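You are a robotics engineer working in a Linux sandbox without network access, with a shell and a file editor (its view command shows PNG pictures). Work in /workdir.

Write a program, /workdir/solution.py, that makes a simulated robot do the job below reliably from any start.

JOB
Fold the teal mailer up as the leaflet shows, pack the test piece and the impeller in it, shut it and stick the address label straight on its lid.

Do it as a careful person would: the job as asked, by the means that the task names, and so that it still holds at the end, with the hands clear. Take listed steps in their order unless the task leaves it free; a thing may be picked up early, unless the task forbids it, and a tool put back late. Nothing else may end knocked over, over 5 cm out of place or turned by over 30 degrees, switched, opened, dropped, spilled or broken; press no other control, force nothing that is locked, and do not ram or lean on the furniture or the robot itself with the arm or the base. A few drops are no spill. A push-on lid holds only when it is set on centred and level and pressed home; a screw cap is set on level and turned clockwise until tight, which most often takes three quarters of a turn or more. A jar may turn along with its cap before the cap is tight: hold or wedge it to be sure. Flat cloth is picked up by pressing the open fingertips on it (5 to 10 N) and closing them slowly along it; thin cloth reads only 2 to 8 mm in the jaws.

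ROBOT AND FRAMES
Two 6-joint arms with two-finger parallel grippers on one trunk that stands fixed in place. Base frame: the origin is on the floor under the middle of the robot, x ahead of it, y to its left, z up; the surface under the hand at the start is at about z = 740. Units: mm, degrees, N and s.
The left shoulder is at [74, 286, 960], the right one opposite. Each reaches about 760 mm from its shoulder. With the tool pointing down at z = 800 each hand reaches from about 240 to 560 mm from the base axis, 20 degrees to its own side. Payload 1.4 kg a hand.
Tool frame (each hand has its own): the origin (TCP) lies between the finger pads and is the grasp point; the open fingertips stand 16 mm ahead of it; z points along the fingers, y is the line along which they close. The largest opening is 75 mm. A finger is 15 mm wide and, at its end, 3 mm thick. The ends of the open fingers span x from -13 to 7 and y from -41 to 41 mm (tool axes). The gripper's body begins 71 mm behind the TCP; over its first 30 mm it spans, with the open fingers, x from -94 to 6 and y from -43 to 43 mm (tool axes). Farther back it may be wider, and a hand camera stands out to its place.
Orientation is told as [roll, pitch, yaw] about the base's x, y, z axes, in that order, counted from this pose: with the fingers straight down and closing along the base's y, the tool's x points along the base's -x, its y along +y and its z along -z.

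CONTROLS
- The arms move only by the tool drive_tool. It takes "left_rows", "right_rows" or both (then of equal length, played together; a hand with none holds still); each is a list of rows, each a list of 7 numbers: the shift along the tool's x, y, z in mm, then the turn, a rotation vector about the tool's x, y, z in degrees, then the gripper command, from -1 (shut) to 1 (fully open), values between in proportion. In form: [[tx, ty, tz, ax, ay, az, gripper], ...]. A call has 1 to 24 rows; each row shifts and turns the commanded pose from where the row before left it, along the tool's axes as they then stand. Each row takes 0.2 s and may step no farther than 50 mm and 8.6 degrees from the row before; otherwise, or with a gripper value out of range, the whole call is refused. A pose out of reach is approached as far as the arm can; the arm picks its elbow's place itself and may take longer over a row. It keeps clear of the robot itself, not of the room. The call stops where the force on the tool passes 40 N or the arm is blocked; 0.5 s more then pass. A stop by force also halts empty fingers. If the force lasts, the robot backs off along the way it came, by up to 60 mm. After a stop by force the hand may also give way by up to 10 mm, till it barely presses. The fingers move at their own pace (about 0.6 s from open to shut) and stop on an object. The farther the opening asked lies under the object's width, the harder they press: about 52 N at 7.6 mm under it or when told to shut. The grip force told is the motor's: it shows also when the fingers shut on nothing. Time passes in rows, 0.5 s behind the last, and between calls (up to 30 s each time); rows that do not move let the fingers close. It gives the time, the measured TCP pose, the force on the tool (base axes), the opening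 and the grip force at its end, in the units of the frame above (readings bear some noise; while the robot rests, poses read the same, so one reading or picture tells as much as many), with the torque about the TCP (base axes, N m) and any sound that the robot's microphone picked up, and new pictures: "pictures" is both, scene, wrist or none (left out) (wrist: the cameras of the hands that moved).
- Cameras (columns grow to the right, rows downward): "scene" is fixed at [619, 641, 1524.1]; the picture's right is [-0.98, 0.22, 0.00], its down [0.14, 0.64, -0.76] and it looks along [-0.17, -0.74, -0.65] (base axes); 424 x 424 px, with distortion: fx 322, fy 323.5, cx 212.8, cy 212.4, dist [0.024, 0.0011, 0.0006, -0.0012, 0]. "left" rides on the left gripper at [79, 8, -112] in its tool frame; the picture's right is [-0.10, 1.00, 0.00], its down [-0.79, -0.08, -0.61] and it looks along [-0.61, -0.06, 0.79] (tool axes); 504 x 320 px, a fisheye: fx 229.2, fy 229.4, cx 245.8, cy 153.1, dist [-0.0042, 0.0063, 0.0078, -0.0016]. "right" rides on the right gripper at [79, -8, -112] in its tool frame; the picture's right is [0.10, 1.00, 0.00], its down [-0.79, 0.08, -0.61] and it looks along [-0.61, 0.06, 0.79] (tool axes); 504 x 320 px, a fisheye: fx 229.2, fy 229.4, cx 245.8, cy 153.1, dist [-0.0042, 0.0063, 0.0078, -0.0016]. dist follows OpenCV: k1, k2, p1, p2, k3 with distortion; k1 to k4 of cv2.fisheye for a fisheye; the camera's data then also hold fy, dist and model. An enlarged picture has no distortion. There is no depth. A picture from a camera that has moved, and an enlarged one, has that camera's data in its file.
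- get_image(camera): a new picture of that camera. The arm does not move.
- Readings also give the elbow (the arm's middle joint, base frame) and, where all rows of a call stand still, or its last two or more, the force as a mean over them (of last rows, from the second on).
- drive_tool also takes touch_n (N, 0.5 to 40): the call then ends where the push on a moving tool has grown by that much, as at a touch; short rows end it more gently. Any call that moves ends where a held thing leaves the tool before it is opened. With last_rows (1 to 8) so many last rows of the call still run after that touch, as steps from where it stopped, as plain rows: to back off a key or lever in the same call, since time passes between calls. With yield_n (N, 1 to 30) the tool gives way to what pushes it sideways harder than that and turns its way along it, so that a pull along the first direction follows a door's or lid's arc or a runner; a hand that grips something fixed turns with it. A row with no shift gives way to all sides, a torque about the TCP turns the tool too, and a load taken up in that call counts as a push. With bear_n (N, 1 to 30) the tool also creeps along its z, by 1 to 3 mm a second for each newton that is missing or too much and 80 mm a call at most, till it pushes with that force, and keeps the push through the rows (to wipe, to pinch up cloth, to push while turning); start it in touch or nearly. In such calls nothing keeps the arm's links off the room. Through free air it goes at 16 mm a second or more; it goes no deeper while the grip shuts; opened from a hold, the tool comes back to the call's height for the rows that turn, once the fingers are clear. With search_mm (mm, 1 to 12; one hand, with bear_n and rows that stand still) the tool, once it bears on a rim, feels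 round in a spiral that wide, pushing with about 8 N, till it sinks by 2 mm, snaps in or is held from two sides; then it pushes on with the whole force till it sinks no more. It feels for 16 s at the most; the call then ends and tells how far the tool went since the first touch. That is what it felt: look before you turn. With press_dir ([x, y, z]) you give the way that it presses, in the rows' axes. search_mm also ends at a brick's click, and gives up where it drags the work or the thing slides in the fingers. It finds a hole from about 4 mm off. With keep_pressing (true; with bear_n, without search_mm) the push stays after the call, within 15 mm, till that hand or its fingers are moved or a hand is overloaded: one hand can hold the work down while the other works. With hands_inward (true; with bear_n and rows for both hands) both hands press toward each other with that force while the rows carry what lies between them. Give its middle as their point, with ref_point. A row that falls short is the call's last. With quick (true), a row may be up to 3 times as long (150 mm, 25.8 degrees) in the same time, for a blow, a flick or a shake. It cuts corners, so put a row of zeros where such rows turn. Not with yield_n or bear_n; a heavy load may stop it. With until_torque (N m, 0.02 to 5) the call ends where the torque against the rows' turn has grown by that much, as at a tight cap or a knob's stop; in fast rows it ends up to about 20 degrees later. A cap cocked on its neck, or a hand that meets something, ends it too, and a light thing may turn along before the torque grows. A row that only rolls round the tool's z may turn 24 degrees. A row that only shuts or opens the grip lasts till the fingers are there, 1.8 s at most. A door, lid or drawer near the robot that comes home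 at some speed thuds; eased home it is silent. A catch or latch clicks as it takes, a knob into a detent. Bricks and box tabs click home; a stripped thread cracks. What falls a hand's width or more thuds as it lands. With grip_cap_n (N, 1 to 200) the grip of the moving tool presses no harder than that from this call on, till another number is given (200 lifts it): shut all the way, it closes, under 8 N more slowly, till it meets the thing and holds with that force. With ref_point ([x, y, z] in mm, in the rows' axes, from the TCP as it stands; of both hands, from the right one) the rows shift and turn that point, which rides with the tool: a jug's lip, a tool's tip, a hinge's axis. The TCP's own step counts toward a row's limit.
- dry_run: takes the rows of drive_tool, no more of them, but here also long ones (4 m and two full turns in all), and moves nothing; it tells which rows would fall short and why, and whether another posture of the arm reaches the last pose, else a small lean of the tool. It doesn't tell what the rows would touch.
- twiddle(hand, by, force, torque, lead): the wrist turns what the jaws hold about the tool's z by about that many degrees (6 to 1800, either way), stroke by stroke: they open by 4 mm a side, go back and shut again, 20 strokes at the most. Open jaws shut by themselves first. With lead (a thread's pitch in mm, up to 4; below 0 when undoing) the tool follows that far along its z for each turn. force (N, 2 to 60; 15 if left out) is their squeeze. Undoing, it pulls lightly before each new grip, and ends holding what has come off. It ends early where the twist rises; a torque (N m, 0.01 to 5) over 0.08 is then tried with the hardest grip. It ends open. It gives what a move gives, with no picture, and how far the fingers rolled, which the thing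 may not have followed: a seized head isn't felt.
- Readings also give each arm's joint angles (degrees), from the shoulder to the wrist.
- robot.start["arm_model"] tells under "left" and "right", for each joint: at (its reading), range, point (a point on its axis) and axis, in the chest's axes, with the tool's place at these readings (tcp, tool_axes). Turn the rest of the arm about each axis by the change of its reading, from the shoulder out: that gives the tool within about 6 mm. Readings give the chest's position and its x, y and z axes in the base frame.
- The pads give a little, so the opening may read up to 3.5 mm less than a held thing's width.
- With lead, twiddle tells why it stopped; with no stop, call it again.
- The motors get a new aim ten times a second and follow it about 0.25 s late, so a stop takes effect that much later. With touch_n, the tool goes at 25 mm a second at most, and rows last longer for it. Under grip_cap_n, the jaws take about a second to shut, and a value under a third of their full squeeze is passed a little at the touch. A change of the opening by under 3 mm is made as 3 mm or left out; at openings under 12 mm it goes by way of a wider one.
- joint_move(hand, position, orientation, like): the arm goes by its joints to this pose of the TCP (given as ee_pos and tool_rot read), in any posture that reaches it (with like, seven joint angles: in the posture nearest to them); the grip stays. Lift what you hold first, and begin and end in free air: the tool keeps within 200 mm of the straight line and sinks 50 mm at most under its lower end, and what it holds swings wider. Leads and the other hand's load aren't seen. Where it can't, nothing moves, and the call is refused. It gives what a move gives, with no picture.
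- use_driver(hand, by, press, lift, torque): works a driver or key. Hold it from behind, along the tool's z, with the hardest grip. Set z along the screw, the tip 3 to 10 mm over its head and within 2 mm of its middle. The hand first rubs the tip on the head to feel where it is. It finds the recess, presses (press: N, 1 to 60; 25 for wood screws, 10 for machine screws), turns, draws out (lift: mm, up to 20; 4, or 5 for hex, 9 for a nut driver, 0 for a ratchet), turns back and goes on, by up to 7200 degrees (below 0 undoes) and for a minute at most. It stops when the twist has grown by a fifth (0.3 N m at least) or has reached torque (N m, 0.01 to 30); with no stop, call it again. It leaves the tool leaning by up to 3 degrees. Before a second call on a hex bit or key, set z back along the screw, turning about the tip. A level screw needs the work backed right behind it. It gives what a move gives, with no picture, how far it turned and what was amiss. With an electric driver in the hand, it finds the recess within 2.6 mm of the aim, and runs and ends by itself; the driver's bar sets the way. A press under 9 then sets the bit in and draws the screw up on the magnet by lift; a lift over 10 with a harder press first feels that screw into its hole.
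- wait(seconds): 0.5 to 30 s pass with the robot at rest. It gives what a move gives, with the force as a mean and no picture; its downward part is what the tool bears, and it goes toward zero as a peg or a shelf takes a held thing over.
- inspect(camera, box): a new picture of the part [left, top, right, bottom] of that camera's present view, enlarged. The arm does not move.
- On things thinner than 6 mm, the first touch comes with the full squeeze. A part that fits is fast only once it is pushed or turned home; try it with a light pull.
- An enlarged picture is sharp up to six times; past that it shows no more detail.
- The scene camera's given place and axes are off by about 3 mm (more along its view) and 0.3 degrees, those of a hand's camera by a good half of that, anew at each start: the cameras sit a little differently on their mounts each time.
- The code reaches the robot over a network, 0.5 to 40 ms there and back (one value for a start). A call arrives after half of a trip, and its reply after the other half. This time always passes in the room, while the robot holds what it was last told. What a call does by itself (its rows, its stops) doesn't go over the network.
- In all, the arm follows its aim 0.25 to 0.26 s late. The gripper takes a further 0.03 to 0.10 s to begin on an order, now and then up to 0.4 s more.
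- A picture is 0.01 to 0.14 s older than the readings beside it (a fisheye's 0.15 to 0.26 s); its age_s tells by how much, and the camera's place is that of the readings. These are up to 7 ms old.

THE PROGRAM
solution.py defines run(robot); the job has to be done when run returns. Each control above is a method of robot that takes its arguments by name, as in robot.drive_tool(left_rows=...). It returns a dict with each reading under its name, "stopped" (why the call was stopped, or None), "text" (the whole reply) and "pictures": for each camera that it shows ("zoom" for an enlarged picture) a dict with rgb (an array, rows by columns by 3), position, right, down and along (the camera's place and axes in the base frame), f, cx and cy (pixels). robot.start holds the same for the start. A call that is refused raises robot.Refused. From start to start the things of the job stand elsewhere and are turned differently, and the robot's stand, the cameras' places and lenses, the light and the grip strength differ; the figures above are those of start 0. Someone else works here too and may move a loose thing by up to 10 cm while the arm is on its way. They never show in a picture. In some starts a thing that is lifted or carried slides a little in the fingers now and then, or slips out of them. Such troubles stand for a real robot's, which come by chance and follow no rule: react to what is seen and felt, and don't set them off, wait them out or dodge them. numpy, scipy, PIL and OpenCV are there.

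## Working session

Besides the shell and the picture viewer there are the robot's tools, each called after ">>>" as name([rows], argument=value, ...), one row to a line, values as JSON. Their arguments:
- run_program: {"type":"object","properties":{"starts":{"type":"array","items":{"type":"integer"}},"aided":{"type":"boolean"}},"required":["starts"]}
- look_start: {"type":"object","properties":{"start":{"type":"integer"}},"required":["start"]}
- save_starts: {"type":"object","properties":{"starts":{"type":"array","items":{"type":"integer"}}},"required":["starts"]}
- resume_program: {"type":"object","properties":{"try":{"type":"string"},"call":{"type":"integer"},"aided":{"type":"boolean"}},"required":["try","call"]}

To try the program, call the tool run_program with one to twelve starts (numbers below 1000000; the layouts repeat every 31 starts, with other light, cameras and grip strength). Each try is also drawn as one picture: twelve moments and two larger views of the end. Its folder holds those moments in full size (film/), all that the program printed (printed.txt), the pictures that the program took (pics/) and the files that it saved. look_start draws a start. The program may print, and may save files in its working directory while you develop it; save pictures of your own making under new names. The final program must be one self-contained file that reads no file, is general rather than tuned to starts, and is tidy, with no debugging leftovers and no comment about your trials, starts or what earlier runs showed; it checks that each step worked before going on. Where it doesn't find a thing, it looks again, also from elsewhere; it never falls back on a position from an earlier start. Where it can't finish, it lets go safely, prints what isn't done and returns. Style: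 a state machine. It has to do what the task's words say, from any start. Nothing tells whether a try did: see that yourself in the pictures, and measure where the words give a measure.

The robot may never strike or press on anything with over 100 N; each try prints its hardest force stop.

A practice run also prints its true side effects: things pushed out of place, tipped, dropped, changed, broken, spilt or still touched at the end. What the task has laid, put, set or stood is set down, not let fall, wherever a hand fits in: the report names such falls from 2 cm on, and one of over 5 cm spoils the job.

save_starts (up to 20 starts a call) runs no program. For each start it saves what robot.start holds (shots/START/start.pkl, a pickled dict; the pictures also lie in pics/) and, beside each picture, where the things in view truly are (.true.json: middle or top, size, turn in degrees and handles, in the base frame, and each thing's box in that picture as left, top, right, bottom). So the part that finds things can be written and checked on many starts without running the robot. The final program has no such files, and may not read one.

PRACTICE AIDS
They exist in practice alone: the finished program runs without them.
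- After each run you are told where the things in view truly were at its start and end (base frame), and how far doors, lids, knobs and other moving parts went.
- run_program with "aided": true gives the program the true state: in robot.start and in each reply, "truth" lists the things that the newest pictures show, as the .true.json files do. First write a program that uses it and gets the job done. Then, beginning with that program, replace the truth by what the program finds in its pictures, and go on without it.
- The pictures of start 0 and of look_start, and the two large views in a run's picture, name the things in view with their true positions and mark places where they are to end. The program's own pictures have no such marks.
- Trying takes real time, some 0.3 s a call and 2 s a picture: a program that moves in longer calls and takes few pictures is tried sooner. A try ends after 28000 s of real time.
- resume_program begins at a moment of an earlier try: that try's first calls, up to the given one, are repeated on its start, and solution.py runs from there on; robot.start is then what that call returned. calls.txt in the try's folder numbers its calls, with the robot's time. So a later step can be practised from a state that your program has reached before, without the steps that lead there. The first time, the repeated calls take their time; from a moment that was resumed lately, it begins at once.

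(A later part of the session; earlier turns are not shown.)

```bash
cd /workdir; ls; wc -l fin/*.py; cat fin/a_geo.py
```

```text
__pycache__
cal1.pkl
cal1.py
cal2.py
cal3.py
colT.npy
colfit.py
colfit2.py
colfit3.py
colfit4.py
colx.npy
dev_tail.py
dv
dv.py
fake.py
fin
fk.py
fka.sh
flex.pkl
flexfit.py
flexfit2.py
flexrows.pkl
geo.py
gp.py
id.py
ld.py
lg.sh
mk.py
mk.sh
mont.py
outl.py
pics
plan.py
pm.py
probe_all.pkl
rect.py
runs
scan1.py
sh.py
shots
solution.py
src
start0
sub.py
tab.py
  217 fin/a_geo.py
  115 fin/b_card.py
  177 fin/c_vis.py
   85 fin/c_x_find.py
  317 fin/d_mot.py
   84 fin/e_cal.py
  277 fin/h_job.py
  115 fin/i_crease.py
  215 fin/j_sides.py
   35 fin/y_run.py
 1637 total
"""Fold the mailer, pack it, shut it and label it.

Units are mm, degrees, N and N m. The mailer's own axes are x to its right,
y from its front wall to its lid, and z up from its underside.
"""
import contextlib
import functools
import itertools

import cv2
import numpy as np
from scipy.ndimage import map_coordinates
from scipy.spatial.distance import cdist
from scipy.spatial.transform import Rotation

TABLE = 740.0
SIDE = {'left': 1, 'right': -1}
OTHER = {'left': 'right', 'right': 'left'}


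class Snag(Exception):
    """A step did not work."""


# ---------------------------------------------------------------- geometry

EX, EY, EZ = np.eye(3)
NOUGHT = np.zeros(3)
norm = np.linalg.norm


def unit(v):
    return np.asarray(v, float) / norm(v)


def cs(angle):
    return np.cos(np.radians(angle)), np.sin(np.radians(angle))


def wrap(angle):
    return (angle + 180) % 360 - 180


def rot(axis, angle):
    x, y, z = axis
    cross = np.array([[0, -z, y], [z, 0, -x], [-y, x, 0]])
    c, s = cs(angle)
    return np.eye(3) + s * cross + (1 - c) * cross @ cross


def from_vector(v):
    return Rotation.from_rotvec(np.radians(v)).as_matrix()


def to_vector(R):
    return np.degrees(Rotation.from_matrix(R).as_rotvec())


def frame(z, x):
    z = unit(z)
    x = unit(x - z * np.dot(x, z))
    return np.stack([x, np.cross(z, x), z], 1)


def pointing(heading, pitch, roll):
    """Tool axes for a heading and a pitch below level; at roll 180 the camera is underneath."""
    level = rot(EZ, heading) @ EX
    c, s = cs(pitch)
    return frame(level * c - EZ * s, level * s + EZ * c) @ rot(EZ, roll)


def bearing(hand, point):
    """The heading from that hand's shoulder to a point."""
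    return np.degrees(np.arctan2(point[1] - 300 * SIDE[hand], point[0] - 60))


def solve(residual, x, sigma, scale, rounds):
    """Robust least squares with a prior of zero and spread sigma; gives x and its spread."""
    prior = np.diag(1 / np.square(sigma))
    for _ in range(rounds):
        r = residual(x)
        J = np.stack([(residual(x + 0.01 * e) - r) / 0.01 for e in np.eye(len(x))], 1)
        weight = 1 / (scale ** 2 + r ** 2) / 4
        H = J.T @ (J * weight[:, None]) + prior
        x = x - np.linalg.solve(H, J.T @ (weight * r) + prior @ x)
    return x, np.sqrt(np.diag(np.linalg.inv(H)))


def descend(cost, x, steps, halvings):
    """Pattern search for the least cost near x."""
    least = cost(x)
    for level in range(halvings + 1):
        for _ in range(8):
            before = least
            for step in np.diag(steps) / 2 ** level:
                for trial in (x + step, x - step):
                    value = cost(trial)
                    if value < least:
                        x, least = trial, value
                        break
            if least == before:
                break
    return x, least


# --------------------------------------------------------------- arm model

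JOINT_LOW = np.array([-148, -88, 2, -88, 2, -118.0])
JOINT_HIGH = np.array([173, 118, 175, 88, 178, 118.0])
JOINT_HOME = np.array([0, 0, 90, 0, 90, 0.0])

# The arm's bulk as capsules: link, both ends in the link's axes, radius.
CAPSULES = np.array([
    [0, -250, 0, 0, 0, 0, 0, 44],                                               # upper arm
    [1, -183, -31, 44, -25, 8, 5, 39], [1, 7, -13, -1, 11, 10, -9, 39],         # forearm
    [2, -62, 2, -7, -20, 1, 69, 33], [2, -2, 0, 35, 5, 1, 71, 31],              # wrist
    [3, -6, 2, -8, 12, 0, -1, 32], [4, -42, -4, -100, -44, -9, -162, 27],       # gripper
    [4, -92, -36, -80, -92, 36, -80, 5], [4, -6, -45, -73, 2, 36, -77, 3],      # rail
    [4, 56, -3, -114, 97, 8, -120, 9],                                          # camera
    [4, 4, 3, 14, 3, 14, -55, 3], [4, -2, 3, 14, -97, 23, -55, 3],              # fingers
    [4, 4, -3, 14, 3, -14, -55, 3], [4, -2, -3, 14, -97, -23, -55, 3]], float)
RADII = CAPSULES[:, 7]


def chain(hand, q):
    """TCP, tool axes, and a point and the axis of each joint, at joint angles q."""
    s = SIDE[hand]
    points = np.array([[x, 300 * s, z] for x, z in (
        (60, 919.1), (80, 960), (80, 1224), (325, 1284), (399, 1284), (434.3, 1284), (565.3, 1240))])
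    axes = np.array([-s * EZ, EY, EY, EY, s * EZ, -s * EX])
    R = rot(EY, 90)
    for i, angle in enumerate(q - JOINT_HOME):
        turn = rot(axes[i], angle)
        points[i + 1:] = (points[i + 1:] - points[i]) @ turn.T + points[i]
        axes[i + 1:] = axes[i + 1:] @ turn.T
        R = turn @ R
    return points[6], R, points[:6], axes


def jacobian(hand, q):
    p, _, points, axes = chain(hand, q)
    return np.vstack([np.cross(axes, p - points).T / 1000, axes.T])


def inverse(hand, p, R):
    """Joint angles for a pose of the TCP, or None beyond the arm's length."""
    s = SIDE[hand]
    x, y, z = p - R @ [44, 0, 166.3] - [60, 300 * s, 960]
    heading = np.degrees(np.arctan2(y, x))
    R = rot(EZ, -heading) @ R
    yaw = np.degrees(np.arcsin(np.clip(R[1, 2], -1, 1)))
    pitch = wrap(np.degrees(np.arctan2(-R[2, 2], R[0, 2])) - 90) + 90
    across = (rot(EY, pitch) @ rot(EZ, yaw)).T @ R[:, 0]
    roll = np.degrees(np.arctan2(across[1], -across[2]))
    r, z = np.hypot(x, y) - 20 - 74 * cs(pitch)[0], z + 74 * cs(pitch)[1]
    upper, fore = 264, np.hypot(245, 60)
    cosine = (r * r + z * z - upper ** 2 - fore ** 2) / (2 * upper * fore)
    if abs(cosine) > 1:
        return None
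    bend = np.arccos(cosine)
    shoulder = np.degrees(np.arctan2(r, z) - np.arctan2(fore * np.sin(bend), upper + fore * cosine))
    elbow = np.degrees(bend + np.arctan2(60, 245))
    return np.array([-s * heading, shoulder, elbow, pitch - shoulder - elbow + 90, 90 + s * yaw, -s * roll])


def margin(q):
    """Degrees to the nearest joint limit."""
    return -99.0 if q is None else min(np.min(q - JOINT_LOW), np.min(JOINT_HIGH - q))


def true_pose(hand, q, error):
    """Where the tool is, given the errors of the joints' zeros and of the arm's mount."""
    p, R = chain(hand, q + error[:6])[:2]
    foot, lean = np.array([60, 300 * SIDE[hand], 900]), from_vector(error[9:12])
    return lean @ (p - foot) + foot + error[6:9], lean @ R


def true_inverse(hand, p, R, error):
    foot, lean = np.array([60, 300 * SIDE[hand], 900]), from_vector(error[9:12])
    q = inverse(hand, lean.T @ (p - foot - error[6:9]) + foot, lean.T @ R)
    return None if q is None else q - error[:6]


def bulk(hand, q, gap, error, count=8):
    """The arm as balls: their centres and radii."""
    p, R, points, axes = chain(hand, q + error[:6])
    links = [frame(np.cross(along, axes[1]), along) for along in np.diff(points[1:], axis=0)]
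    link = CAPSULES[:, 0].astype(int)
    origins, turns = np.array([*points[[2, 3, 4, 4]], p])[link], np.array([*links, R])[link]
    ends = CAPSULES[:, 1:7].reshape(-1, 2, 3).copy()
    ends[9, :, 1] *= SIDE[hand]
    ends[10:, :, 1] += np.sign(ends[10:, :, 1]) * gap / 2
    local = ends[:, :1] + (ends[:, 1:] - ends[:, :1]) * np.linspace(0, 1, count)[:, None]
    centres = (origins[:, None] + np.einsum('kij,knj->kni', turns, local)).reshape(-1, 3)
    foot = np.array([60, 300 * SIDE[hand], 900])
    return (centres - foot) @ from_vector(error[9:12]).T + foot + error[6:9], np.repeat(RADII, count)


class Block:
    """An upright block between two corners, given in axes turned by yaw about its origin."""

    def __init__(self, low, high, origin=NOUGHT, yaw=0):
        self.low, self.high, self.origin, self.yaw = np.array(low), np.array(high), origin, yaw

    def distance(self, points):
        p = (points - self.origin) @ rot(EZ, self.yaw)
        beyond = np.maximum(self.low - p, p - self.high)
        return norm(np.maximum(beyond, 0), axis=-1) + np.minimum(beyond.max(-1), 0)


ROOM = {'trunk': Block((-100, -440, 770), (162, 440, 880)),
        'left shoulder': Block((0, 240, 880), (130, 360, 1010)),
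        'right shoulder': Block((0, -360, 880), (130, -240, 1010)),
        'table': Block((0, -2000, 0), (2000, 2000, TABLE)),
        'easel': Block((750, -2000, 0), (2000, 2000, 2000))}
```

```bash
cd /workdir; cat fin/b_card.py fin/c_vis.py
```

```text
# ------------------------------------------------------- mailer and label

SIGN = {1: '+', -1: '-'}
HAND = {1: 'right', -1: 'left'}


class Panel:
    """A flat piece, hinged to its parent along a line through hinge."""

    def __init__(self, corners, parent=None, hinge=(0, 0), axis=EX):
        self.parent, self.hinge, self.axis = parent, np.array([*hinge, 1.5]), axis
        corners = np.array(corners, float)
        sides = np.roll(corners, -1, 0) - corners
        rim = [(a + side * k / count, side / count) for a, side in zip(corners, sides)
               for count in [int(norm(side) / 7) + 1] for k in range(count)]
        self.rim, self.along = (np.pad(np.array(v), ((0, 0), (0, 1))) for v in zip(*rim))
        hull = cv2.convexHull(corners.astype('f4'))[:, 0]
        self.normals = np.array([unit([dy, -dx]) for dx, dy in np.roll(hull, -1, 0) - hull])
        self.offsets = np.sum(hull * self.normals, 1)


def mirrored(half):
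    return half + [(-x, y) for x, y in half[::-1]]


def mailer_panels():
    panels = {
        'floor': Panel(mirrored([(93.3, -56.5), (93.3, 56.5)])),
        'front': Panel(mirrored([(2, -109.6), (6, -111.2), (9.5, -115), (11, -120.1), (91, -120.1), (91, -56.5)]),
                       'floor', (0, -56.5), -EX),
        'back': Panel(mirrored([(91, 56.5), (91, 119.5)]), 'floor', (0, 56.5)),
        'lid': Panel(mirrored([(83.5, 119.5), (83.5, 229)]), 'back', (0, 119.5)),
        'flap': Panel(mirrored([(78, 229), (78, 265.5), (76.4, 273.7), (71.9, 280.7), (64.5, 285.9), (56, 287.6)]),
                      'lid', (0, 229))}
    ear = [(90, 60), (139.5, 60), (143.3, 64), (143.3, 102), (119, 116), (90, 118.3)]
    inner = [(225.5, 17), (227, 18), (227, 41), (225.5, 42), (225.5, 51), (163.1, 54)]
    wing = [(82.2, 123), (95, 125.4), (100.3, 127.8), (109.5, 134.2), (118.5, 143.1), (130, 158.3),
            (137, 169.5), (137, 204.5), (82.2, 224)]
    for s, sign in SIGN.items():
        for name, parent, crease, corners in (
                ('front ear', 'front', 90, [(x, -y) for x, y in ear[::-1]]),
                ('back ear', 'back', 90, ear),
                ('outer', 'floor', 93.3, [(93.3, -58.4), (156.3, -58.4), (156.3, 58.4), (93.3, 58.4)]),
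                ('top', 'outer' + sign, 156.3, [(156.3, -56), (163.1, -54), (163.1, 54), (156.3, 56)]),
                ('inner', 'top' + sign, 163.1, [(x, -y) for x, y in inner[::-1]] + inner),
                ('wing', 'lid', 82.2, wing)):
            panels[name + sign] = Panel([(s * x, y) for x, y in corners[::s]], parent, (s * crease, 0), -s * EY)
    return panels


class Sheet:
    """Hinged panels; the state holds the place of the first and the angle of each other one."""
    panels, thickness = {}, 0

    def __init__(self, **state):
        self.state = {**dict.fromkeys(['x', 'y', 'yaw', 'pitch', 'roll', *self.panels], 0.0), 'z': TABLE, **state}

    def __getitem__(self, name):
        return self.state[name]

    def but(self, **state):
        return type(self)(**{**self.state, **state})

    @property
    def origin(self):
        return np.array([self['x'], self['y'], self['z']])

    @property
    def axes(self):
        return rot(EZ, self['yaw']) @ rot(EX, self['pitch']) @ rot(EY, self['roll'])

    def point(self, *p):
        return self.origin + self.axes @ p

    def frames(self):
        """For each panel, the turn and shift from the flat pattern into the room."""
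        out = {}
        for name, panel in self.panels.items():
            R, t = out[panel.parent] if panel.parent else (self.axes, self.origin)
            fold = rot(panel.axis, self[name])
            out[name] = R @ fold, t + R @ (panel.hinge - fold @ panel.hinge)
        return out

    def rims(self, eye):
        """For each panel, points round the face turned to eye, and the steps between them."""
        return [(panel.rim @ R.T + t + R[:, 2] * self.thickness * (np.dot(eye - t, R[:, 2]) > 1.5), panel.along @ R.T)
                for panel, (R, t) in zip(self.panels.values(), self.frames().values())]

    def distance(self, points):
        nearest = np.full(len(points), np.inf)
        for panel, (R, t) in zip(self.panels.values(), self.frames().values()):
            p = (points - t) @ R
            beyond = np.maximum((p[:, :2] @ panel.normals.T - panel.offsets).max(1), 0)
            nearest = np.minimum(nearest, np.hypot(beyond, p[:, 2] - 1.5) - 1.5)
        return nearest


class Mailer(Sheet):
    panels, thickness, colour = mailer_panels(), 3, 'teal'

    def aimed(self, side, heading, pitch, roll):
        """Tool axes for the hand at that side; heading 0 is toward the lid, 90 toward the middle."""
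        return pointing(self['yaw'] + 90 + side * heading, pitch, -side * roll)


class Label(Sheet):
    """The barcode end, which overhangs the feeder, is at y = -45."""
    panels, colour = {'label': Panel(mirrored([(30, -45), (30, 45)]))}, 'white'


def crease_moment(angle, length):
    """What it takes to hold a fresh crease at that angle."""
    return 3.6e-5 * length * np.clip(max(13, 0.48 * angle), 0, max(angle, 0))


# ------------------------------------------------------------------ vision

TABLE_TINT = np.array([1.0, 0.94, 0.85])


def camera_axes(picture):
    u, _, v = np.linalg.svd(np.stack([picture['right'], picture['down'], picture['along']], 1))
    return u @ v


def project(picture, p):
    """Pixels of points given in the camera's axes."""
    x, y, z = np.moveaxis(p, -1, 0)
    k = picture.get('dist')
    if picture.get('model') == 'fisheye':
        r = np.hypot(x, y) + 1e-9
        angle = np.minimum(np.arctan2(r, z), 1.6)
        stretch = angle * np.polyval([*k[3::-1], 1], angle ** 2) / r
        u, v = x * stretch, y * stretch
    else:
        u, v = (np.clip(w / np.maximum(z, 1), -2, 2) for w in (x, y))
        if k is not None:
            r2 = u * u + v * v
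            stretch = np.polyval([k[4], k[1], k[0], 1], r2)
            u, v = (u * stretch + 2 * k[2] * u * v + k[3] * (r2 + 2 * u * u),
                    v * stretch + 2 * k[3] * u * v + k[2] * (r2 + 2 * v * v))
    return np.stack([picture['f'] * u + picture['cx'], picture.get('fy', picture['f']) * v + picture['cy']], -1)


class View:
    """A picture, freed of its colour cast, with the place of its camera."""

    def __init__(self, picture, eye, axes):
        self.picture, self.eye, self.axes = picture, eye, axes
        rgb = cv2.GaussianBlur(picture['rgb'].astype('f4'), (0, 0), 0.7)
        lit = rgb[rgb.min(2) > 0.35 * np.percentile(rgb.min(2), 95)]
        warmth = lit[:, 0] / (lit[:, 1] + lit[:, 2] + 1)
        table = np.median(lit[warmth >= np.percentile(warmth, 70)], 0)
        self.rgb = rgb * np.clip(TABLE_TINT * table[0] / (table + 1), 0.7, 1.4).astype('f4')
        self.hidden = (rgb.max(2) < 10).astype('u1')
        red, cyan, grey = self.rgb[..., 0], self.rgb[..., 1:].min(2), self.rgb.min(2)
        # For each colour: an image whose steps mark its edges, and how much a pixel is of it.
        self.colours = {'teal': (cyan - red, (cyan - red) / (cyan + red + 20) / 0.34),
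                        'white': (grey, grey / np.percentile(grey, 99) * 0.8)}

    def pixels(self, points):
        return project(self.picture, (points - self.eye) @ self.axes)

    def sample(self, image, pixels, outside=0):
        return map_coordinates(image, [pixels[..., 1], pixels[..., 0]], float, order=1, cval=outside)

    def hide_balls(self, centres, radii):
        p = (centres - self.eye) @ self.axes
        for pixel, depth, far, radius in zip(self.pixels(centres), p[:, 2], norm(p, axis=1), radii):
            if depth > 0.2 * far and far > 1.3 * radius:
                size = self.picture['f'] * radius / np.sqrt(far * depth)
                cv2.circle(self.hidden, pixel.astype(int).tolist(), int(size) + 2, 1, -1)

    def hide_gripper(self, p, R, gap, spare):
        g = gap / 2
        finger = np.array([(7, g, 16), (7, g + 3, 16), (-5, g, 16), (-5, g + 3, 16), (7, g + 24, -50),
                           (7, g + 24, -70), (7, g, -70), (-94, g, -60), (-94, g + 24, -60), (-50, g, -28)])
        palm = np.array(list(itertools.product((-94, 7), (-g - 24, -43, 0, 43, g + 24), (-63, -90, -130))))
        for corners in (finger, finger * [1, -1, 1], palm):
            hull = cv2.convexHull(self.pixels(corners @ R.T + p).astype('i4'))
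            cv2.fillConvexPoly(self.hidden, hull, 1)
            cv2.polylines(self.hidden, [hull], True, 1, 2 * spare)

    def silhouette(self, sheet):
        mask = np.zeros_like(self.hidden)
        rims = [points for points, _ in sheet.rims(self.eye)]
        pixels = np.round(self.pixels(np.vstack(rims)) * 8).astype('i4')
        for polygon in np.split(pixels, np.cumsum([len(rim) for rim in rims[:-1]])):
            cv2.fillPoly(mask, [polygon], 1, shift=3)
        return mask

    def evidence(self, colour):
        """From 1 where a pixel is of that colour to -1 where it is not; 0 where it is hidden."""
        return (np.clip(5 * (self.colours[colour][1] - 0.5), -1, 1) * (1 - self.hidden)).astype('f4')

    def edges(self, sheet, reach):
        """Where the sheet's outline is seen within reach pixels of where it should be.

        Gives the rim points found, their pixels and normals, and how many were looked for.
        """
        points, along = (np.vstack(v) for v in zip(*sheet.rims(self.eye)))
        pixels = self.pixels(points + along / 2)
        normals = (self.pixels(points + along) - self.pixels(points)) @ [[0, -1], [1, 0]]
        normals /= norm(normals, axis=1, keepdims=True) + 1e-9
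        mask = cv2.morphologyEx(self.silhouette(sheet), cv2.MORPH_CLOSE, np.ones((5, 5), 'u1'))
        step = self.sample(mask, pixels - 3 * normals) - self.sample(mask, pixels + 3 * normals)
        index = np.flatnonzero((abs(step) > 0.9) & (self.sample(self.hidden, pixels, 1) == 0))
        pixels, normals = pixels[index], normals[index] * np.sign(step[index])[:, None]

        offsets = np.arange(-reach - 3, reach + 3.1, 0.5)
        lines = pixels[:, None] + normals[:, None] * offsets[:, None]
        level, share = (self.sample(image, lines) for image in self.colours[sheet.colour])
        hidden = self.sample(self.hidden, lines, 1) > 0
        drop = level[:, :-2] - level[:, 2:]
        before, here, after = drop[:, 4:-6], drop[:, 5:-5], drop[:, 6:-4]
        inside, outside = share[:, 1:-11], share[:, 11:-1]
        edge = (inside > 0.4) & (outside < 0.6 * inside) & ~hidden[:, 1:-11] & ~hidden[:, 11:-1]
        edge &= (here >= before) & (here >= after) & (here > 0.12 * (level[:, 1:-11] - level[:, 11:-1]))
        offsets = offsets[6:-6] + 0.25 * (1 + np.clip((after - before) / (2 * here - before - after + 1e-6), -2, 2))
        found = np.flatnonzero(edge.any(1))
        offsets = offsets[found, np.argmin(np.where(edge, abs(offsets), np.inf), 1)[found]]
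        return index[found], pixels[found] + normals[found] * offsets[:, None], normals[found], len(index)


def rim_points(sheet, eye):
    return np.vstack([points + along / 2 for points, along in sheet.rims(eye)])


def overlap(sheet, views):
    """A cost that falls as the silhouette covers more of the sheet's colour and less of anything else."""
    evidence = [view.evidence(sheet.colour) for view in views]
    return lambda trial: -sum(np.vdot(view.silhouette(trial), e) for view, e in zip(views, evidence))


def fit(sheet, views, sigma, search=True):
    """Adjust the parts of the state that sigma names to the pictures.

    Gives the new sheet, the spread left in each part, and the share of the outline that was seen in place.
    """
    names, spread = list(sigma), np.array(list(sigma.values()), float)

    def moved(x):
        return sheet.but(**{name: sheet[name] + change for name, change in zip(names, x)})

    x = np.zeros(len(names))
    if search:
        cost = overlap(sheet, views)
        x, _ = descend(lambda x: cost(moved(x)) / 60 + np.sum((x / spread) ** 2), x, spread, 3)
    for reach in (10, 6, 3, 3):
        matches = [view.edges(moved(x), reach) for view in views]

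        def residual(x):
            trial = moved(x)
            return np.concatenate([np.sum((view.pixels(rim_points(trial, view.eye)[index]) - pixels) * normals, 1)
                                   for view, (index, pixels, normals, _) in zip(views, matches)])

        x, left = solve(residual, x, spread, reach / 3, 2)
    return moved(x), dict(zip(names, left)), np.sum(abs(residual(x)) < 2) / max(sum(m[3] for m in matches), 30)


class Plan:
    """A view redrawn as seen from straight above, at one height; rows run along x, columns along y."""

    def __init__(self, view, height, xs, ys, step):
        self.step = step
        self.grid = np.stack(np.meshgrid(np.arange(*xs, step), np.arange(*ys, step), height, indexing='ij'), -1)[:, :, 0]
        self.pixels = view.pixels(self.grid).astype('f4')
        self.rgb = self.draw(view.rgb)
        self.seen = self.draw(1 - view.hidden) > 0

    def draw(self, image):
        return cv2.remap(image, self.pixels, None, cv2.INTER_LINEAR)

    def peak(self, score):
        return self.grid[np.unravel_index(np.argmax(score), score.shape)]


def find_blank(view):
    """The flat mailer, wherever it lies, and the share of its outline that was seen."""
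    plan = Plan(view, TABLE, (150, 740), (-450, 450), 5.0)
    centre = plan.peak(cv2.GaussianBlur(np.maximum(plan.draw(view.evidence('teal')), 0), (0, 0), 18))
    cost = overlap(Mailer(), [view])

    def laid(x):
        middle = centre + [x[0], x[1], 0] - rot(EZ, x[2]) @ [0, 55, 0]
        return Mailer(x=middle[0], y=middle[1], yaw=wrap(x[2]))

    trials = [descend(lambda x: cost(laid(x)), np.array([0, 0, yaw]), [20, 20, 10], 1) for yaw in range(0, 360, 30)]
    blank, _, seen = fit(laid(min(trials, key=lambda trial: trial[1])[0]), [view], dict(x=15, y=15, yaw=6))
    return blank, seen
```

```bash
cd /workdir; cat fin/c_x_find.py fin/d_mot.py
```

```text
class Part(Block):
    """The test piece or the impeller."""

    def __init__(self, place, yaw=0):
        super().__init__((-26, -26, 0), (26, 26, 18), np.array([place[0], place[1], TABLE]), yaw)


def ring(inner, outer, step):
    """A kernel that takes the mean between two radii."""
    line = np.arange(-int(outer / step), int(outer / step) + 1) * step
    radius = np.hypot(*np.meshgrid(line, line))
    inside = ((radius >= inner) & (radius <= outer)).astype('f4')
    return inside / inside.sum()


def table_tones(plan):
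    """Where a plan has the table's hue, and how much warmer and brighter it is than the table nearby."""
    red, green, blue = np.moveaxis(plan.rgb + 5, -1, 0)
    warmth, bright = (red - blue) / (red + blue), np.log(red + green + blue)
    bare = (plan.seen & (warmth > 0.03) & (warmth < 0.16)).astype('f4')
    nearby = cv2.GaussianBlur(bare, (0, 0), 25) + 1e-6
    return bare, *(image - cv2.GaussianBlur(image * bare, (0, 0), 25) / nearby for image in (warmth, bright))


def is_bare(view, place, radius=52):
    plan = Plan(view, TABLE, *((middle - radius, middle + radius) for middle in place[:2]), 2.5)
    bare, _, brighter = table_tones(plan)
    return np.mean(bare * (abs(brighter) < 0.35)) > 0.93


def find_part(view, name):
    """Where that part seems to be, and how sure that is, from 0 to 1."""
    plan = Plan(view, TABLE + 10, (130, 760), (-150, 700), 2.5)
    bare, warmer, brighter = table_tones(plan)
    teal = plan.draw(view.evidence('teal')) > -0.9
    if name == 'impeller':
        mark = np.clip((warmer - 0.06) / 0.1, 0, 1)
    else:
        mark = np.clip(np.maximum(-warmer / 0.04, brighter / 0.25) - 0.4, 0, 1) * (brighter > -0.55) * (warmer < 0.03) * ~teal

    def mean(image, inner, outer):
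        return cv2.filter2D((image * plan.seen).astype('f4'), -1, ring(inner, outer, plan.step))

    score = (mean(mark, 0, 27) - mean(mark, 40, 54)) * np.minimum(mean((bare > 0) | teal, 40, 54) / 0.7, 1)
    score *= mean(1, 0, 38) > 0.98
    place = plan.peak(cv2.GaussianBlur(score, (0, 0), 1.5))
    if name == 'impeller':
        return Part(place), score.max()

    def contrast(x):
        """The step in colour across the sides of a square."""
        sides = np.array([(26 + depth, along, 0) for depth in (-3, 3) for along in range(-21, 22, 6)])
        pixels = view.pixels(place + [x[0], x[1], 0] + np.array([sides @ rot(EZ, -x[2] - 90 * k) for k in range(4)]))
        colour = np.log(np.stack([view.sample(view.rgb[..., c], pixels) for c in (0, 2)]) + 5)
        red_step, blue_step = (colour[..., :8] - colour[..., 8:])
        return -np.sqrt(np.minimum(abs(blue_step) + 3 * np.maximum(blue_step - red_step, 0), 0.7).mean(1)).mean() ** 2

    x, cost = min((descend(contrast, np.array([0, 0, yaw]), [3, 3, 6], 2) for yaw in range(0, 90, 15)),
                  key=lambda trial: trial[1])
    return Part(place + [x[0], x[1], 0], x[2]), score.max() * min(-cost / 0.3, 1)


FEEDER_TOP = TABLE + 75


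def find_label(view):
    """The label on its feeder, and how sure that is, from 0 to 1."""
    plan = Plan(view, FEEDER_TOP, (100, 760), (-680, 0), 4.0)
    grey = np.log(plan.rgb.max(2) + 5).astype('f4')
    dark = np.clip((np.percentile(grey[plan.seen], 70) - grey - 0.2) / 0.2, 0, 1) * plan.seen
    light = (1 - dark) * plan.seen * (abs(plan.rgb[..., 0] / (plan.rgb[..., 2] + 1) - 1) < 0.14)
    x, y = np.meshgrid(*[np.arange(-108, 109, plan.step)] * 2, indexing='ij')
    best = -np.inf, None
    for yaw in range(0, 360, 8):
        c, s = cs(yaw)
        across, along, score = c * x + s * y, c * y - s * x, 1
        for image, (left, right, near, far) in ((light, (-28, 28, -14, 43)), (dark, (-56, -34, -8, 48)),
                                                (dark, (34, 56, -8, 48)), (dark, (-56, 56, 50, 86))):
            patch = ((left < across) & (across < right) & (near < along) & (along < far)).astype('f4')
            score = score * cv2.filter2D(image.astype('f4'), -1, patch / patch.sum())
        if score.max() > best[0]:
            best = score.max(), Label(**dict(zip('xyz', plan.peak(score))), yaw=wrap(yaw))
    return fit(best[1], [view], dict(x=5, y=5, yaw=4), search=False)[0], best[0]


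# ------------------------------------------------------------------ motion

STIFFNESS = np.array([80, 80, 80, 10, 10, 10.0])            # N m per radian
FRICTION = np.array([0.25, 0.85, 0.55, 0.6, 0.6, 0.36])     # how far a moving joint trails its aim
PLAY = np.array([0.15, 0.05, 0, 0.03, 0.05, 0.03])
FLEX = np.array([0.15, 0.06, 0.1, 0.06, 0.075, 0.09])       # share of a joint's give that its motor misses
GAZE = unit([-0.28, 0, 1])                                  # middle of a hand camera's free view, in tool axes


class Way:
    """Where the tool's point 'at' is to be, with the opening of the jaws and the load to exert there."""

    def __init__(self, tip, R, gap=None, force=NOUGHT, at=(1, 0, 16), torque=NOUGHT):
        self.tip, self.R, self.gap, self.force, self.at, self.torque = tip, R, gap, force, np.array(at), torque
        self.p = tip - R @ at

    def but(self, shift=0, **changes):
        kept = dict(tip=self.tip + shift, R=self.R, force=self.force, at=self.at, torque=self.torque)
        return Way(**{**kept, **changes})

    def free(self, shift=0, gap=None):
        return Way(self.tip + shift, self.R, gap, at=self.at)

    def back(self, distance, gap=None):
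        return self.free(-distance * self.R[:, 2], gap)

    def jaws(self, gap, rows=3):
        """Stay here while the jaws go to that opening."""
        return [self.but(gap=gap)] * rows

    def toward(self, goal, share):
        start = self.p + self.R @ goal.at
        return Way(start + (goal.tip - start) * share,
                   self.R @ from_vector(to_vector(self.R.T @ goal.R) * share), at=goal.at)

    def wrench(self):
        return np.r_[self.force, np.cross(self.R @ self.at, self.force) / 1000 + self.torque]


def finger(R, direction, gap):
    """The tip of the finger that lies toward that direction, in tool axes."""
    return 1, np.sign(np.dot(R[:, 1], direction)) * gap / 2, 16


class Arm:
    """One arm's readings, its last command, and a model of its soft joints."""

    def __init__(self, name, start):
        self.name, self.error, self.slip = name, np.zeros(18), np.zeros(6)
        self.read(start)
        self.halt()
        self.gap, self.load = min(self.opening, 75), np.zeros((0, 4))
        picture, (p, R) = start['pictures'][name], self.reading
        self.eye, self.eye_axes = (picture['position'] - p) @ R, R.T @ camera_axes(picture)

    def read(self, reply):
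        turn = Rotation.from_euler('xyz', reply[self.name + '_tool_rot'], degrees=True).as_matrix()
        self.reading = np.array(reply[self.name + '_ee_pos']), turn * [-1, 1, -1]
        self.opening = reply[self.name + '_finger_gap']

    def halt(self):
        self.command = self.reading
        self.way = Way(*self.pose(), at=NOUGHT)

    def strain(self):
        """The motors' angles, and how far they fall short of their aim beyond friction."""
        q = inverse(self.name, *self.reading)
        return q, inverse(self.name, *self.command) - q - FRICTION * self.slip

    def angles(self):
        q, short = self.strain()
        return q - PLAY * self.slip - FLEX * short

    def pose(self):
        return true_pose(self.name, self.angles(), self.error)

    def tip(self):
        p, R = self.pose()
        return p + R @ self.way.at

    def camera(self, q, error):
        p, R = true_pose(self.name, q, error)
        turn = R @ from_vector(error[15:])
        return p + R @ error[12:15] + turn @ self.eye, turn @ self.eye_axes

    def tip_jacobian(self):
        J = jacobian(self.name, self.strain()[0])
        return J[:3] + np.cross(J[3:].T, self.reading[1] @ self.way.at / 1000).T

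    def push(self):
        """The force that the fingertip exerts."""
        return np.linalg.lstsq(self.tip_jacobian().T / (STIFFNESS * np.radians(FRICTION))[:, None],
                               self.strain()[1] / FRICTION, rcond=None)[0]

    def give(self, direction):
        """By how many mm the fingertip yields to each newton along that direction."""
        return 1000 * np.sum((direction @ self.tip_jacobian()) ** 2 * (1 + FLEX) / STIFFNESS)

    def ease(self, way):
        return margin(true_inverse(self.name, way.p, way.R, self.error))

    def joints(self, way):
        """Joint angles for a way point; near a limit of the wrist the tool leans and its tip stays."""
        R = way.R
        for _ in range(8):
            q = true_inverse(self.name, way.tip - R @ way.at, R, self.error)
            if q is None or margin(q) > 3:
                break
            R = true_pose(self.name, np.clip(q, JOINT_LOW + 4, JOINT_HIGH - 4), self.error)[1]
        if margin(q) < 0.5 or norm(to_vector(R.T @ way.R)) > 20:
            raise Snag(f'the {self.name} hand cannot reach {way.tip.round()}')
        return q

    def balls(self, q, gap):
        """Centres and radii of the arm and of what it carries."""
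        centres, radii = bulk(self.name, q, gap, self.error)
        if len(self.load):
            p, R = true_pose(self.name, q, self.error)
            return np.vstack([centres, self.load[:, :3] @ R.T + p]), np.r_[radii, self.load[:, 3]]
        return centres, radii

    def rows(self, steps):
        """Rows that lead the joints through (angles, wrench, gap) steps, allowing for friction and give."""
        rows, before = [], self.angles_wanted
        for q, wrench, gap in steps:
            self.slip = np.clip(self.slip + (q - before) / 0.15, -1, 1)
            lead = np.degrees(jacobian(self.name, q).T @ wrench / STIFFNESS) * (1 + FLEX)
            aim = np.clip(q + (FRICTION + PLAY) * self.slip + lead, JOINT_LOW + 0.5, JOINT_HIGH - 0.5)
            (p, R), (next_p, next_R) = self.command, chain(self.name, aim)[:2]
            shift, turn = (next_p - p) @ R, to_vector(R.T @ next_R)
            share = 1 / max(1, norm(shift) / 49.9, norm(turn) / 8.55)
            rows.append([*map(float, np.r_[shift, turn] * share), float(gap / 37.5 - 1)])
            self.command, before = (p + R @ shift * share, R @ from_vector(turn * share)), q
        self.angles_wanted = before
        return rows


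class Rig:
    """Moves both arms and takes pictures; things holds what the arms have to keep clear of."""

    def __init__(self, robot):
        self.robot, self.arms = robot, {hand: Arm(hand, robot.start) for hand in SIDE}
        self.scene = {key: value for key, value in robot.start['pictures']['scene'].items() if key != 'rgb'}
        self.scene_error, self.things, self.spare, self.heard = np.zeros(6), dict(ROOM), 45, ''
        self.chance = np.random.default_rng(0)

    def call(self, name, **arguments):
        try:
            reply = getattr(self.robot, name)(**arguments)
        except self.robot.Refused as refusal:
            for arm in self.arms.values():
                arm.halt()
            raise Snag(f'{name} was refused: {refusal}')
        if 'left_ee_pos' in reply:
            for arm in self.arms.values():
                arm.read(reply)
        self.heard += str(reply.get('heard', ''))
        return reply

    def wait(self, seconds):
        self.call('wait', seconds=seconds)

    def settle(self):
        """Wait till the arms have stopped swinging."""
        for _ in range(6):
            before = [arm.reading[0] for arm in self.arms.values()]
            self.wait(0.5)
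            if max(norm(arm.reading[0] - p) for arm, p in zip(self.arms.values(), before)) < 1:
                break

    def play(self, steps, **options):
        done, count = 0, len(next(iter(steps.values())))
        while done < count:
            reply = self.call('drive_tool', **options, **{
                hand + '_rows': self.arms[hand].rows(steps[hand][done:done + 24]) for hand in steps})
            trouble = reply['stopped'] or ' '.join(str(reply[key]) for key in reply if 'reach' in key)
            if 'left the tool' in trouble:
                for hand in steps:
                    self.arms[hand].command = self.arms[hand].reading
                done += int(trouble.split('row ')[1].split()[0]) - 1
            elif trouble:
                for hand in steps:
                    self.arms[hand].halt()
                raise Snag(trouble)
            else:
                done += 24

    def go(self, paths, step=20, turn=5, **options):
        """Move each hand straight from way point to way point; the hands pass theirs together."""
        ways = {hand: self.arms[hand].way for hand in paths}
        gaps = {hand: self.arms[hand].gap for hand in paths}
        steps = {hand: [] for hand in paths}
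        for i in range(max(map(len, paths.values()))):
            legs = {hand: (ways[hand], path[min(i, len(path) - 1)]) for hand, path in paths.items()}
            count = int(0.99 + max(max(0.1, norm(b.p - a.p) / step, norm(to_vector(a.R.T @ b.R)) / turn
                                       + norm(b.force - a.force) / 5 + norm(b.torque - a.torque))
                                   for a, b in legs.values()))
            for hand, (a, b) in legs.items():
                ways[hand], gaps[hand] = b, gaps[hand] if b.gap is None else b.gap
                steps[hand] += [(self.arms[hand].joints(a.toward(b, share)),
                                 a.wrench() * (1 - share) + b.wrench() * share, gaps[hand])
                                for share in np.arange(1, count + 1) / count]
        for hand in paths:
            arm = self.arms[hand]
            arm.angles_wanted, arm.way, arm.gap = arm.joints(arm.way), ways[hand], gaps[hand]
        self.play(steps, **options)

    def press_on(self, hand, direction, goal, limit):
        """Raise the push along direction, up to limit, till the fingertip has come as far as goal."""
        arm = self.arms[hand]
        for _ in range(3):
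            short, push = direction @ (goal - arm.tip()), direction @ arm.way.force
            if short < 0.7 or push > limit - 0.5:
                break
            more = min(1.2 * short / arm.give(direction), limit - push)
            self.go({hand: [arm.way.but(force=arm.way.force + more * direction)]})

    def clearances(self, hand, postures, gap, ignore=()):
        """For each posture, the distance to the nearest thing; also the centres of the arm's balls."""
        arm, other = self.arms[hand], self.arms[OTHER[hand]]
        centres, radii = (np.array(v) for v in zip(*(arm.balls(q, gap) for q in postures)))
        points, (others, sizes) = centres.reshape(-1, 3), other.balls(other.angles(), other.gap)
        nearest = np.min([thing.distance(points) for name, thing in self.things.items() if name not in ignore], 0)
        if other.name not in ignore:
            nearest = np.minimum(nearest, (cdist(points, others) - sizes).min(1))
        return (nearest.reshape(radii.shape) - radii)[:, 8:].min(1), centres

    def clearance(self, hand, way, ignore=()):
        """The room round a hand at that way point; below 0 if it is blocked or out of reach."""
        arm = self.arms[hand]
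        if arm.ease(way) < 3:
            return -99
        return self.clearances(hand, [arm.joints(way)], arm.gap if way.gap is None else way.gap, ignore)[0][0]

    def apart(self, **ways):
        """The room between the arms with the hands at those way points."""
        (a, size_a), (b, size_b) = (arm.balls(arm.joints(ways[hand]), 0) for hand, arm in self.arms.items())
        return np.min(cdist(a, b) - size_a[:, None] - size_b)

    def route(self, hand, start, goal, gap):
        """Postures, a row apart, that lead from start to goal clear of everything."""
        ends, places = self.clearances(hand, [start, goal], gap)
        best, best_slack = None, -np.inf
        for attempt in range(120):
            size = attempt ** 0.5
            detour = size * (self.chance.normal(size=(2, 6)) * [2, 2, 2, 3, 3, 3] + [0, -2.5, -1.5, 2, 0, 0])
            corners = [start, *np.clip([start, goal] + detour, JOINT_LOW + 5, JOINT_HIGH - 5), goal]
            postures = []
            for a, b in zip(corners, corners[1:]) if attempt else [(start, goal)]:
                poses = [chain(hand, q) for q in np.linspace(a, b, 5)]
                rows = max(abs(b - a).max() / 8, *(4 * max(norm(v[0] - u[0]) / 45, norm(to_vector(u[1].T @ v[1])) / 7.5)
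                                                   for u, v in zip(poses, poses[1:])))
                paces = np.convolve(np.ones(int(rows) + 1), np.ones(3))
                postures += list(a + np.outer(np.cumsum(paces) / paces.sum(), b - a))
            room, centres = self.clearances(hand, postures, gap)
            away = norm(centres[:, None] - places, axis=-1)[..., -32:].mean(-1)
            slack = np.min(room - np.minimum(self.spare, (ends - 1 + 0.15 * away).min(1)))
            if slack > best_slack:
                best, best_slack = postures, slack
            if slack >= 0:
                break
        if best_slack < -0.6 * self.spare:
            raise Snag(f'the {hand} arm finds no free way')
        return best

    def travel(self, hand, way):
        """Go to a way point through free air."""
        arm = self.arms[hand]
        start, gap = arm.joints(arm.way), arm.gap if way.gap is None else way.gap
        postures = self.route(hand, start, arm.joints(way), max(gap, arm.gap))
        arm.angles_wanted, arm.way, arm.gap = start, way, gap
        self.play({hand: [(q, np.zeros(6), gap) for q in postures]})

    def viewing(self, hand, target, R, distance):
        """The way point from which the hand's camera has target in the middle of its free view."""
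        return Way(target - distance * R @ GAZE, R, 0, at=self.arms[hand].eye)

    def face(self, hand, target, heading, pitch, distance):
        """Bring an empty hand's camera to look at target, as nearly along heading and pitch as it can."""
        arm, wanted = self.arms[hand], pointing(heading, pitch, 0)[:, 2]
        here, options = arm.angles(), []
        for turn, tilt, roll, far in itertools.product(
                range(-75, 76, 15), range(-30, 31, 15), range(0, 360, 45), (distance, distance + 70)):
            way = self.viewing(hand, target, pointing(heading + turn, pitch + tilt, roll), far)
            q = true_inverse(hand, way.p, way.R, arm.error)
            if margin(q) > 6:
                cost = 60 * norm(way.R @ GAZE - wanted) + 0.1 * abs(q - here).max() + 0.15 * far
                options.append((cost, len(options), way))
        for _, _, way in sorted(options):
            if self.clearance(hand, way) > self.spare + 10:
                return self.travel(hand, way)
        raise Snag(f'the {hand} camera finds no place to look from')

    def scene_camera(self, picture, error):
        return picture['position'] + error[:3], from_vector(error[3:]) @ camera_axes(picture)

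    def view(self, camera, target=None, radius=290):
        """A new picture; that of the scene camera is enlarged round target, if one is given."""
        if target is None or camera != 'scene':
            picture = self.call('get_image', camera=camera)['pictures'][camera]
        else:
            p = (target - self.scene['position']) @ camera_axes(self.scene)
            half = np.clip(self.scene['f'] * radius / p[2], 36, 211)
            centre = np.clip(project(self.scene, p), half, 2 * self.scene['cx'] - half - 4)
            box = np.r_[centre - half, centre + half].astype(int).tolist()
            picture = self.call('inspect', camera='scene', box=box)['pictures']['zoom']
        own = self.arms.get(camera)
        view = View(picture, *(own.camera(own.angles(), own.error) if own else
                               self.scene_camera(picture, self.scene_error)))
        for arm in self.arms.values():
            view.hide_gripper(*arm.pose(), arm.opening, 3)
            if arm is not own:
                centres, radii = arm.balls(arm.angles(), arm.opening)
                view.hide_balls(centres[:80], radii[:80])
        return view
```

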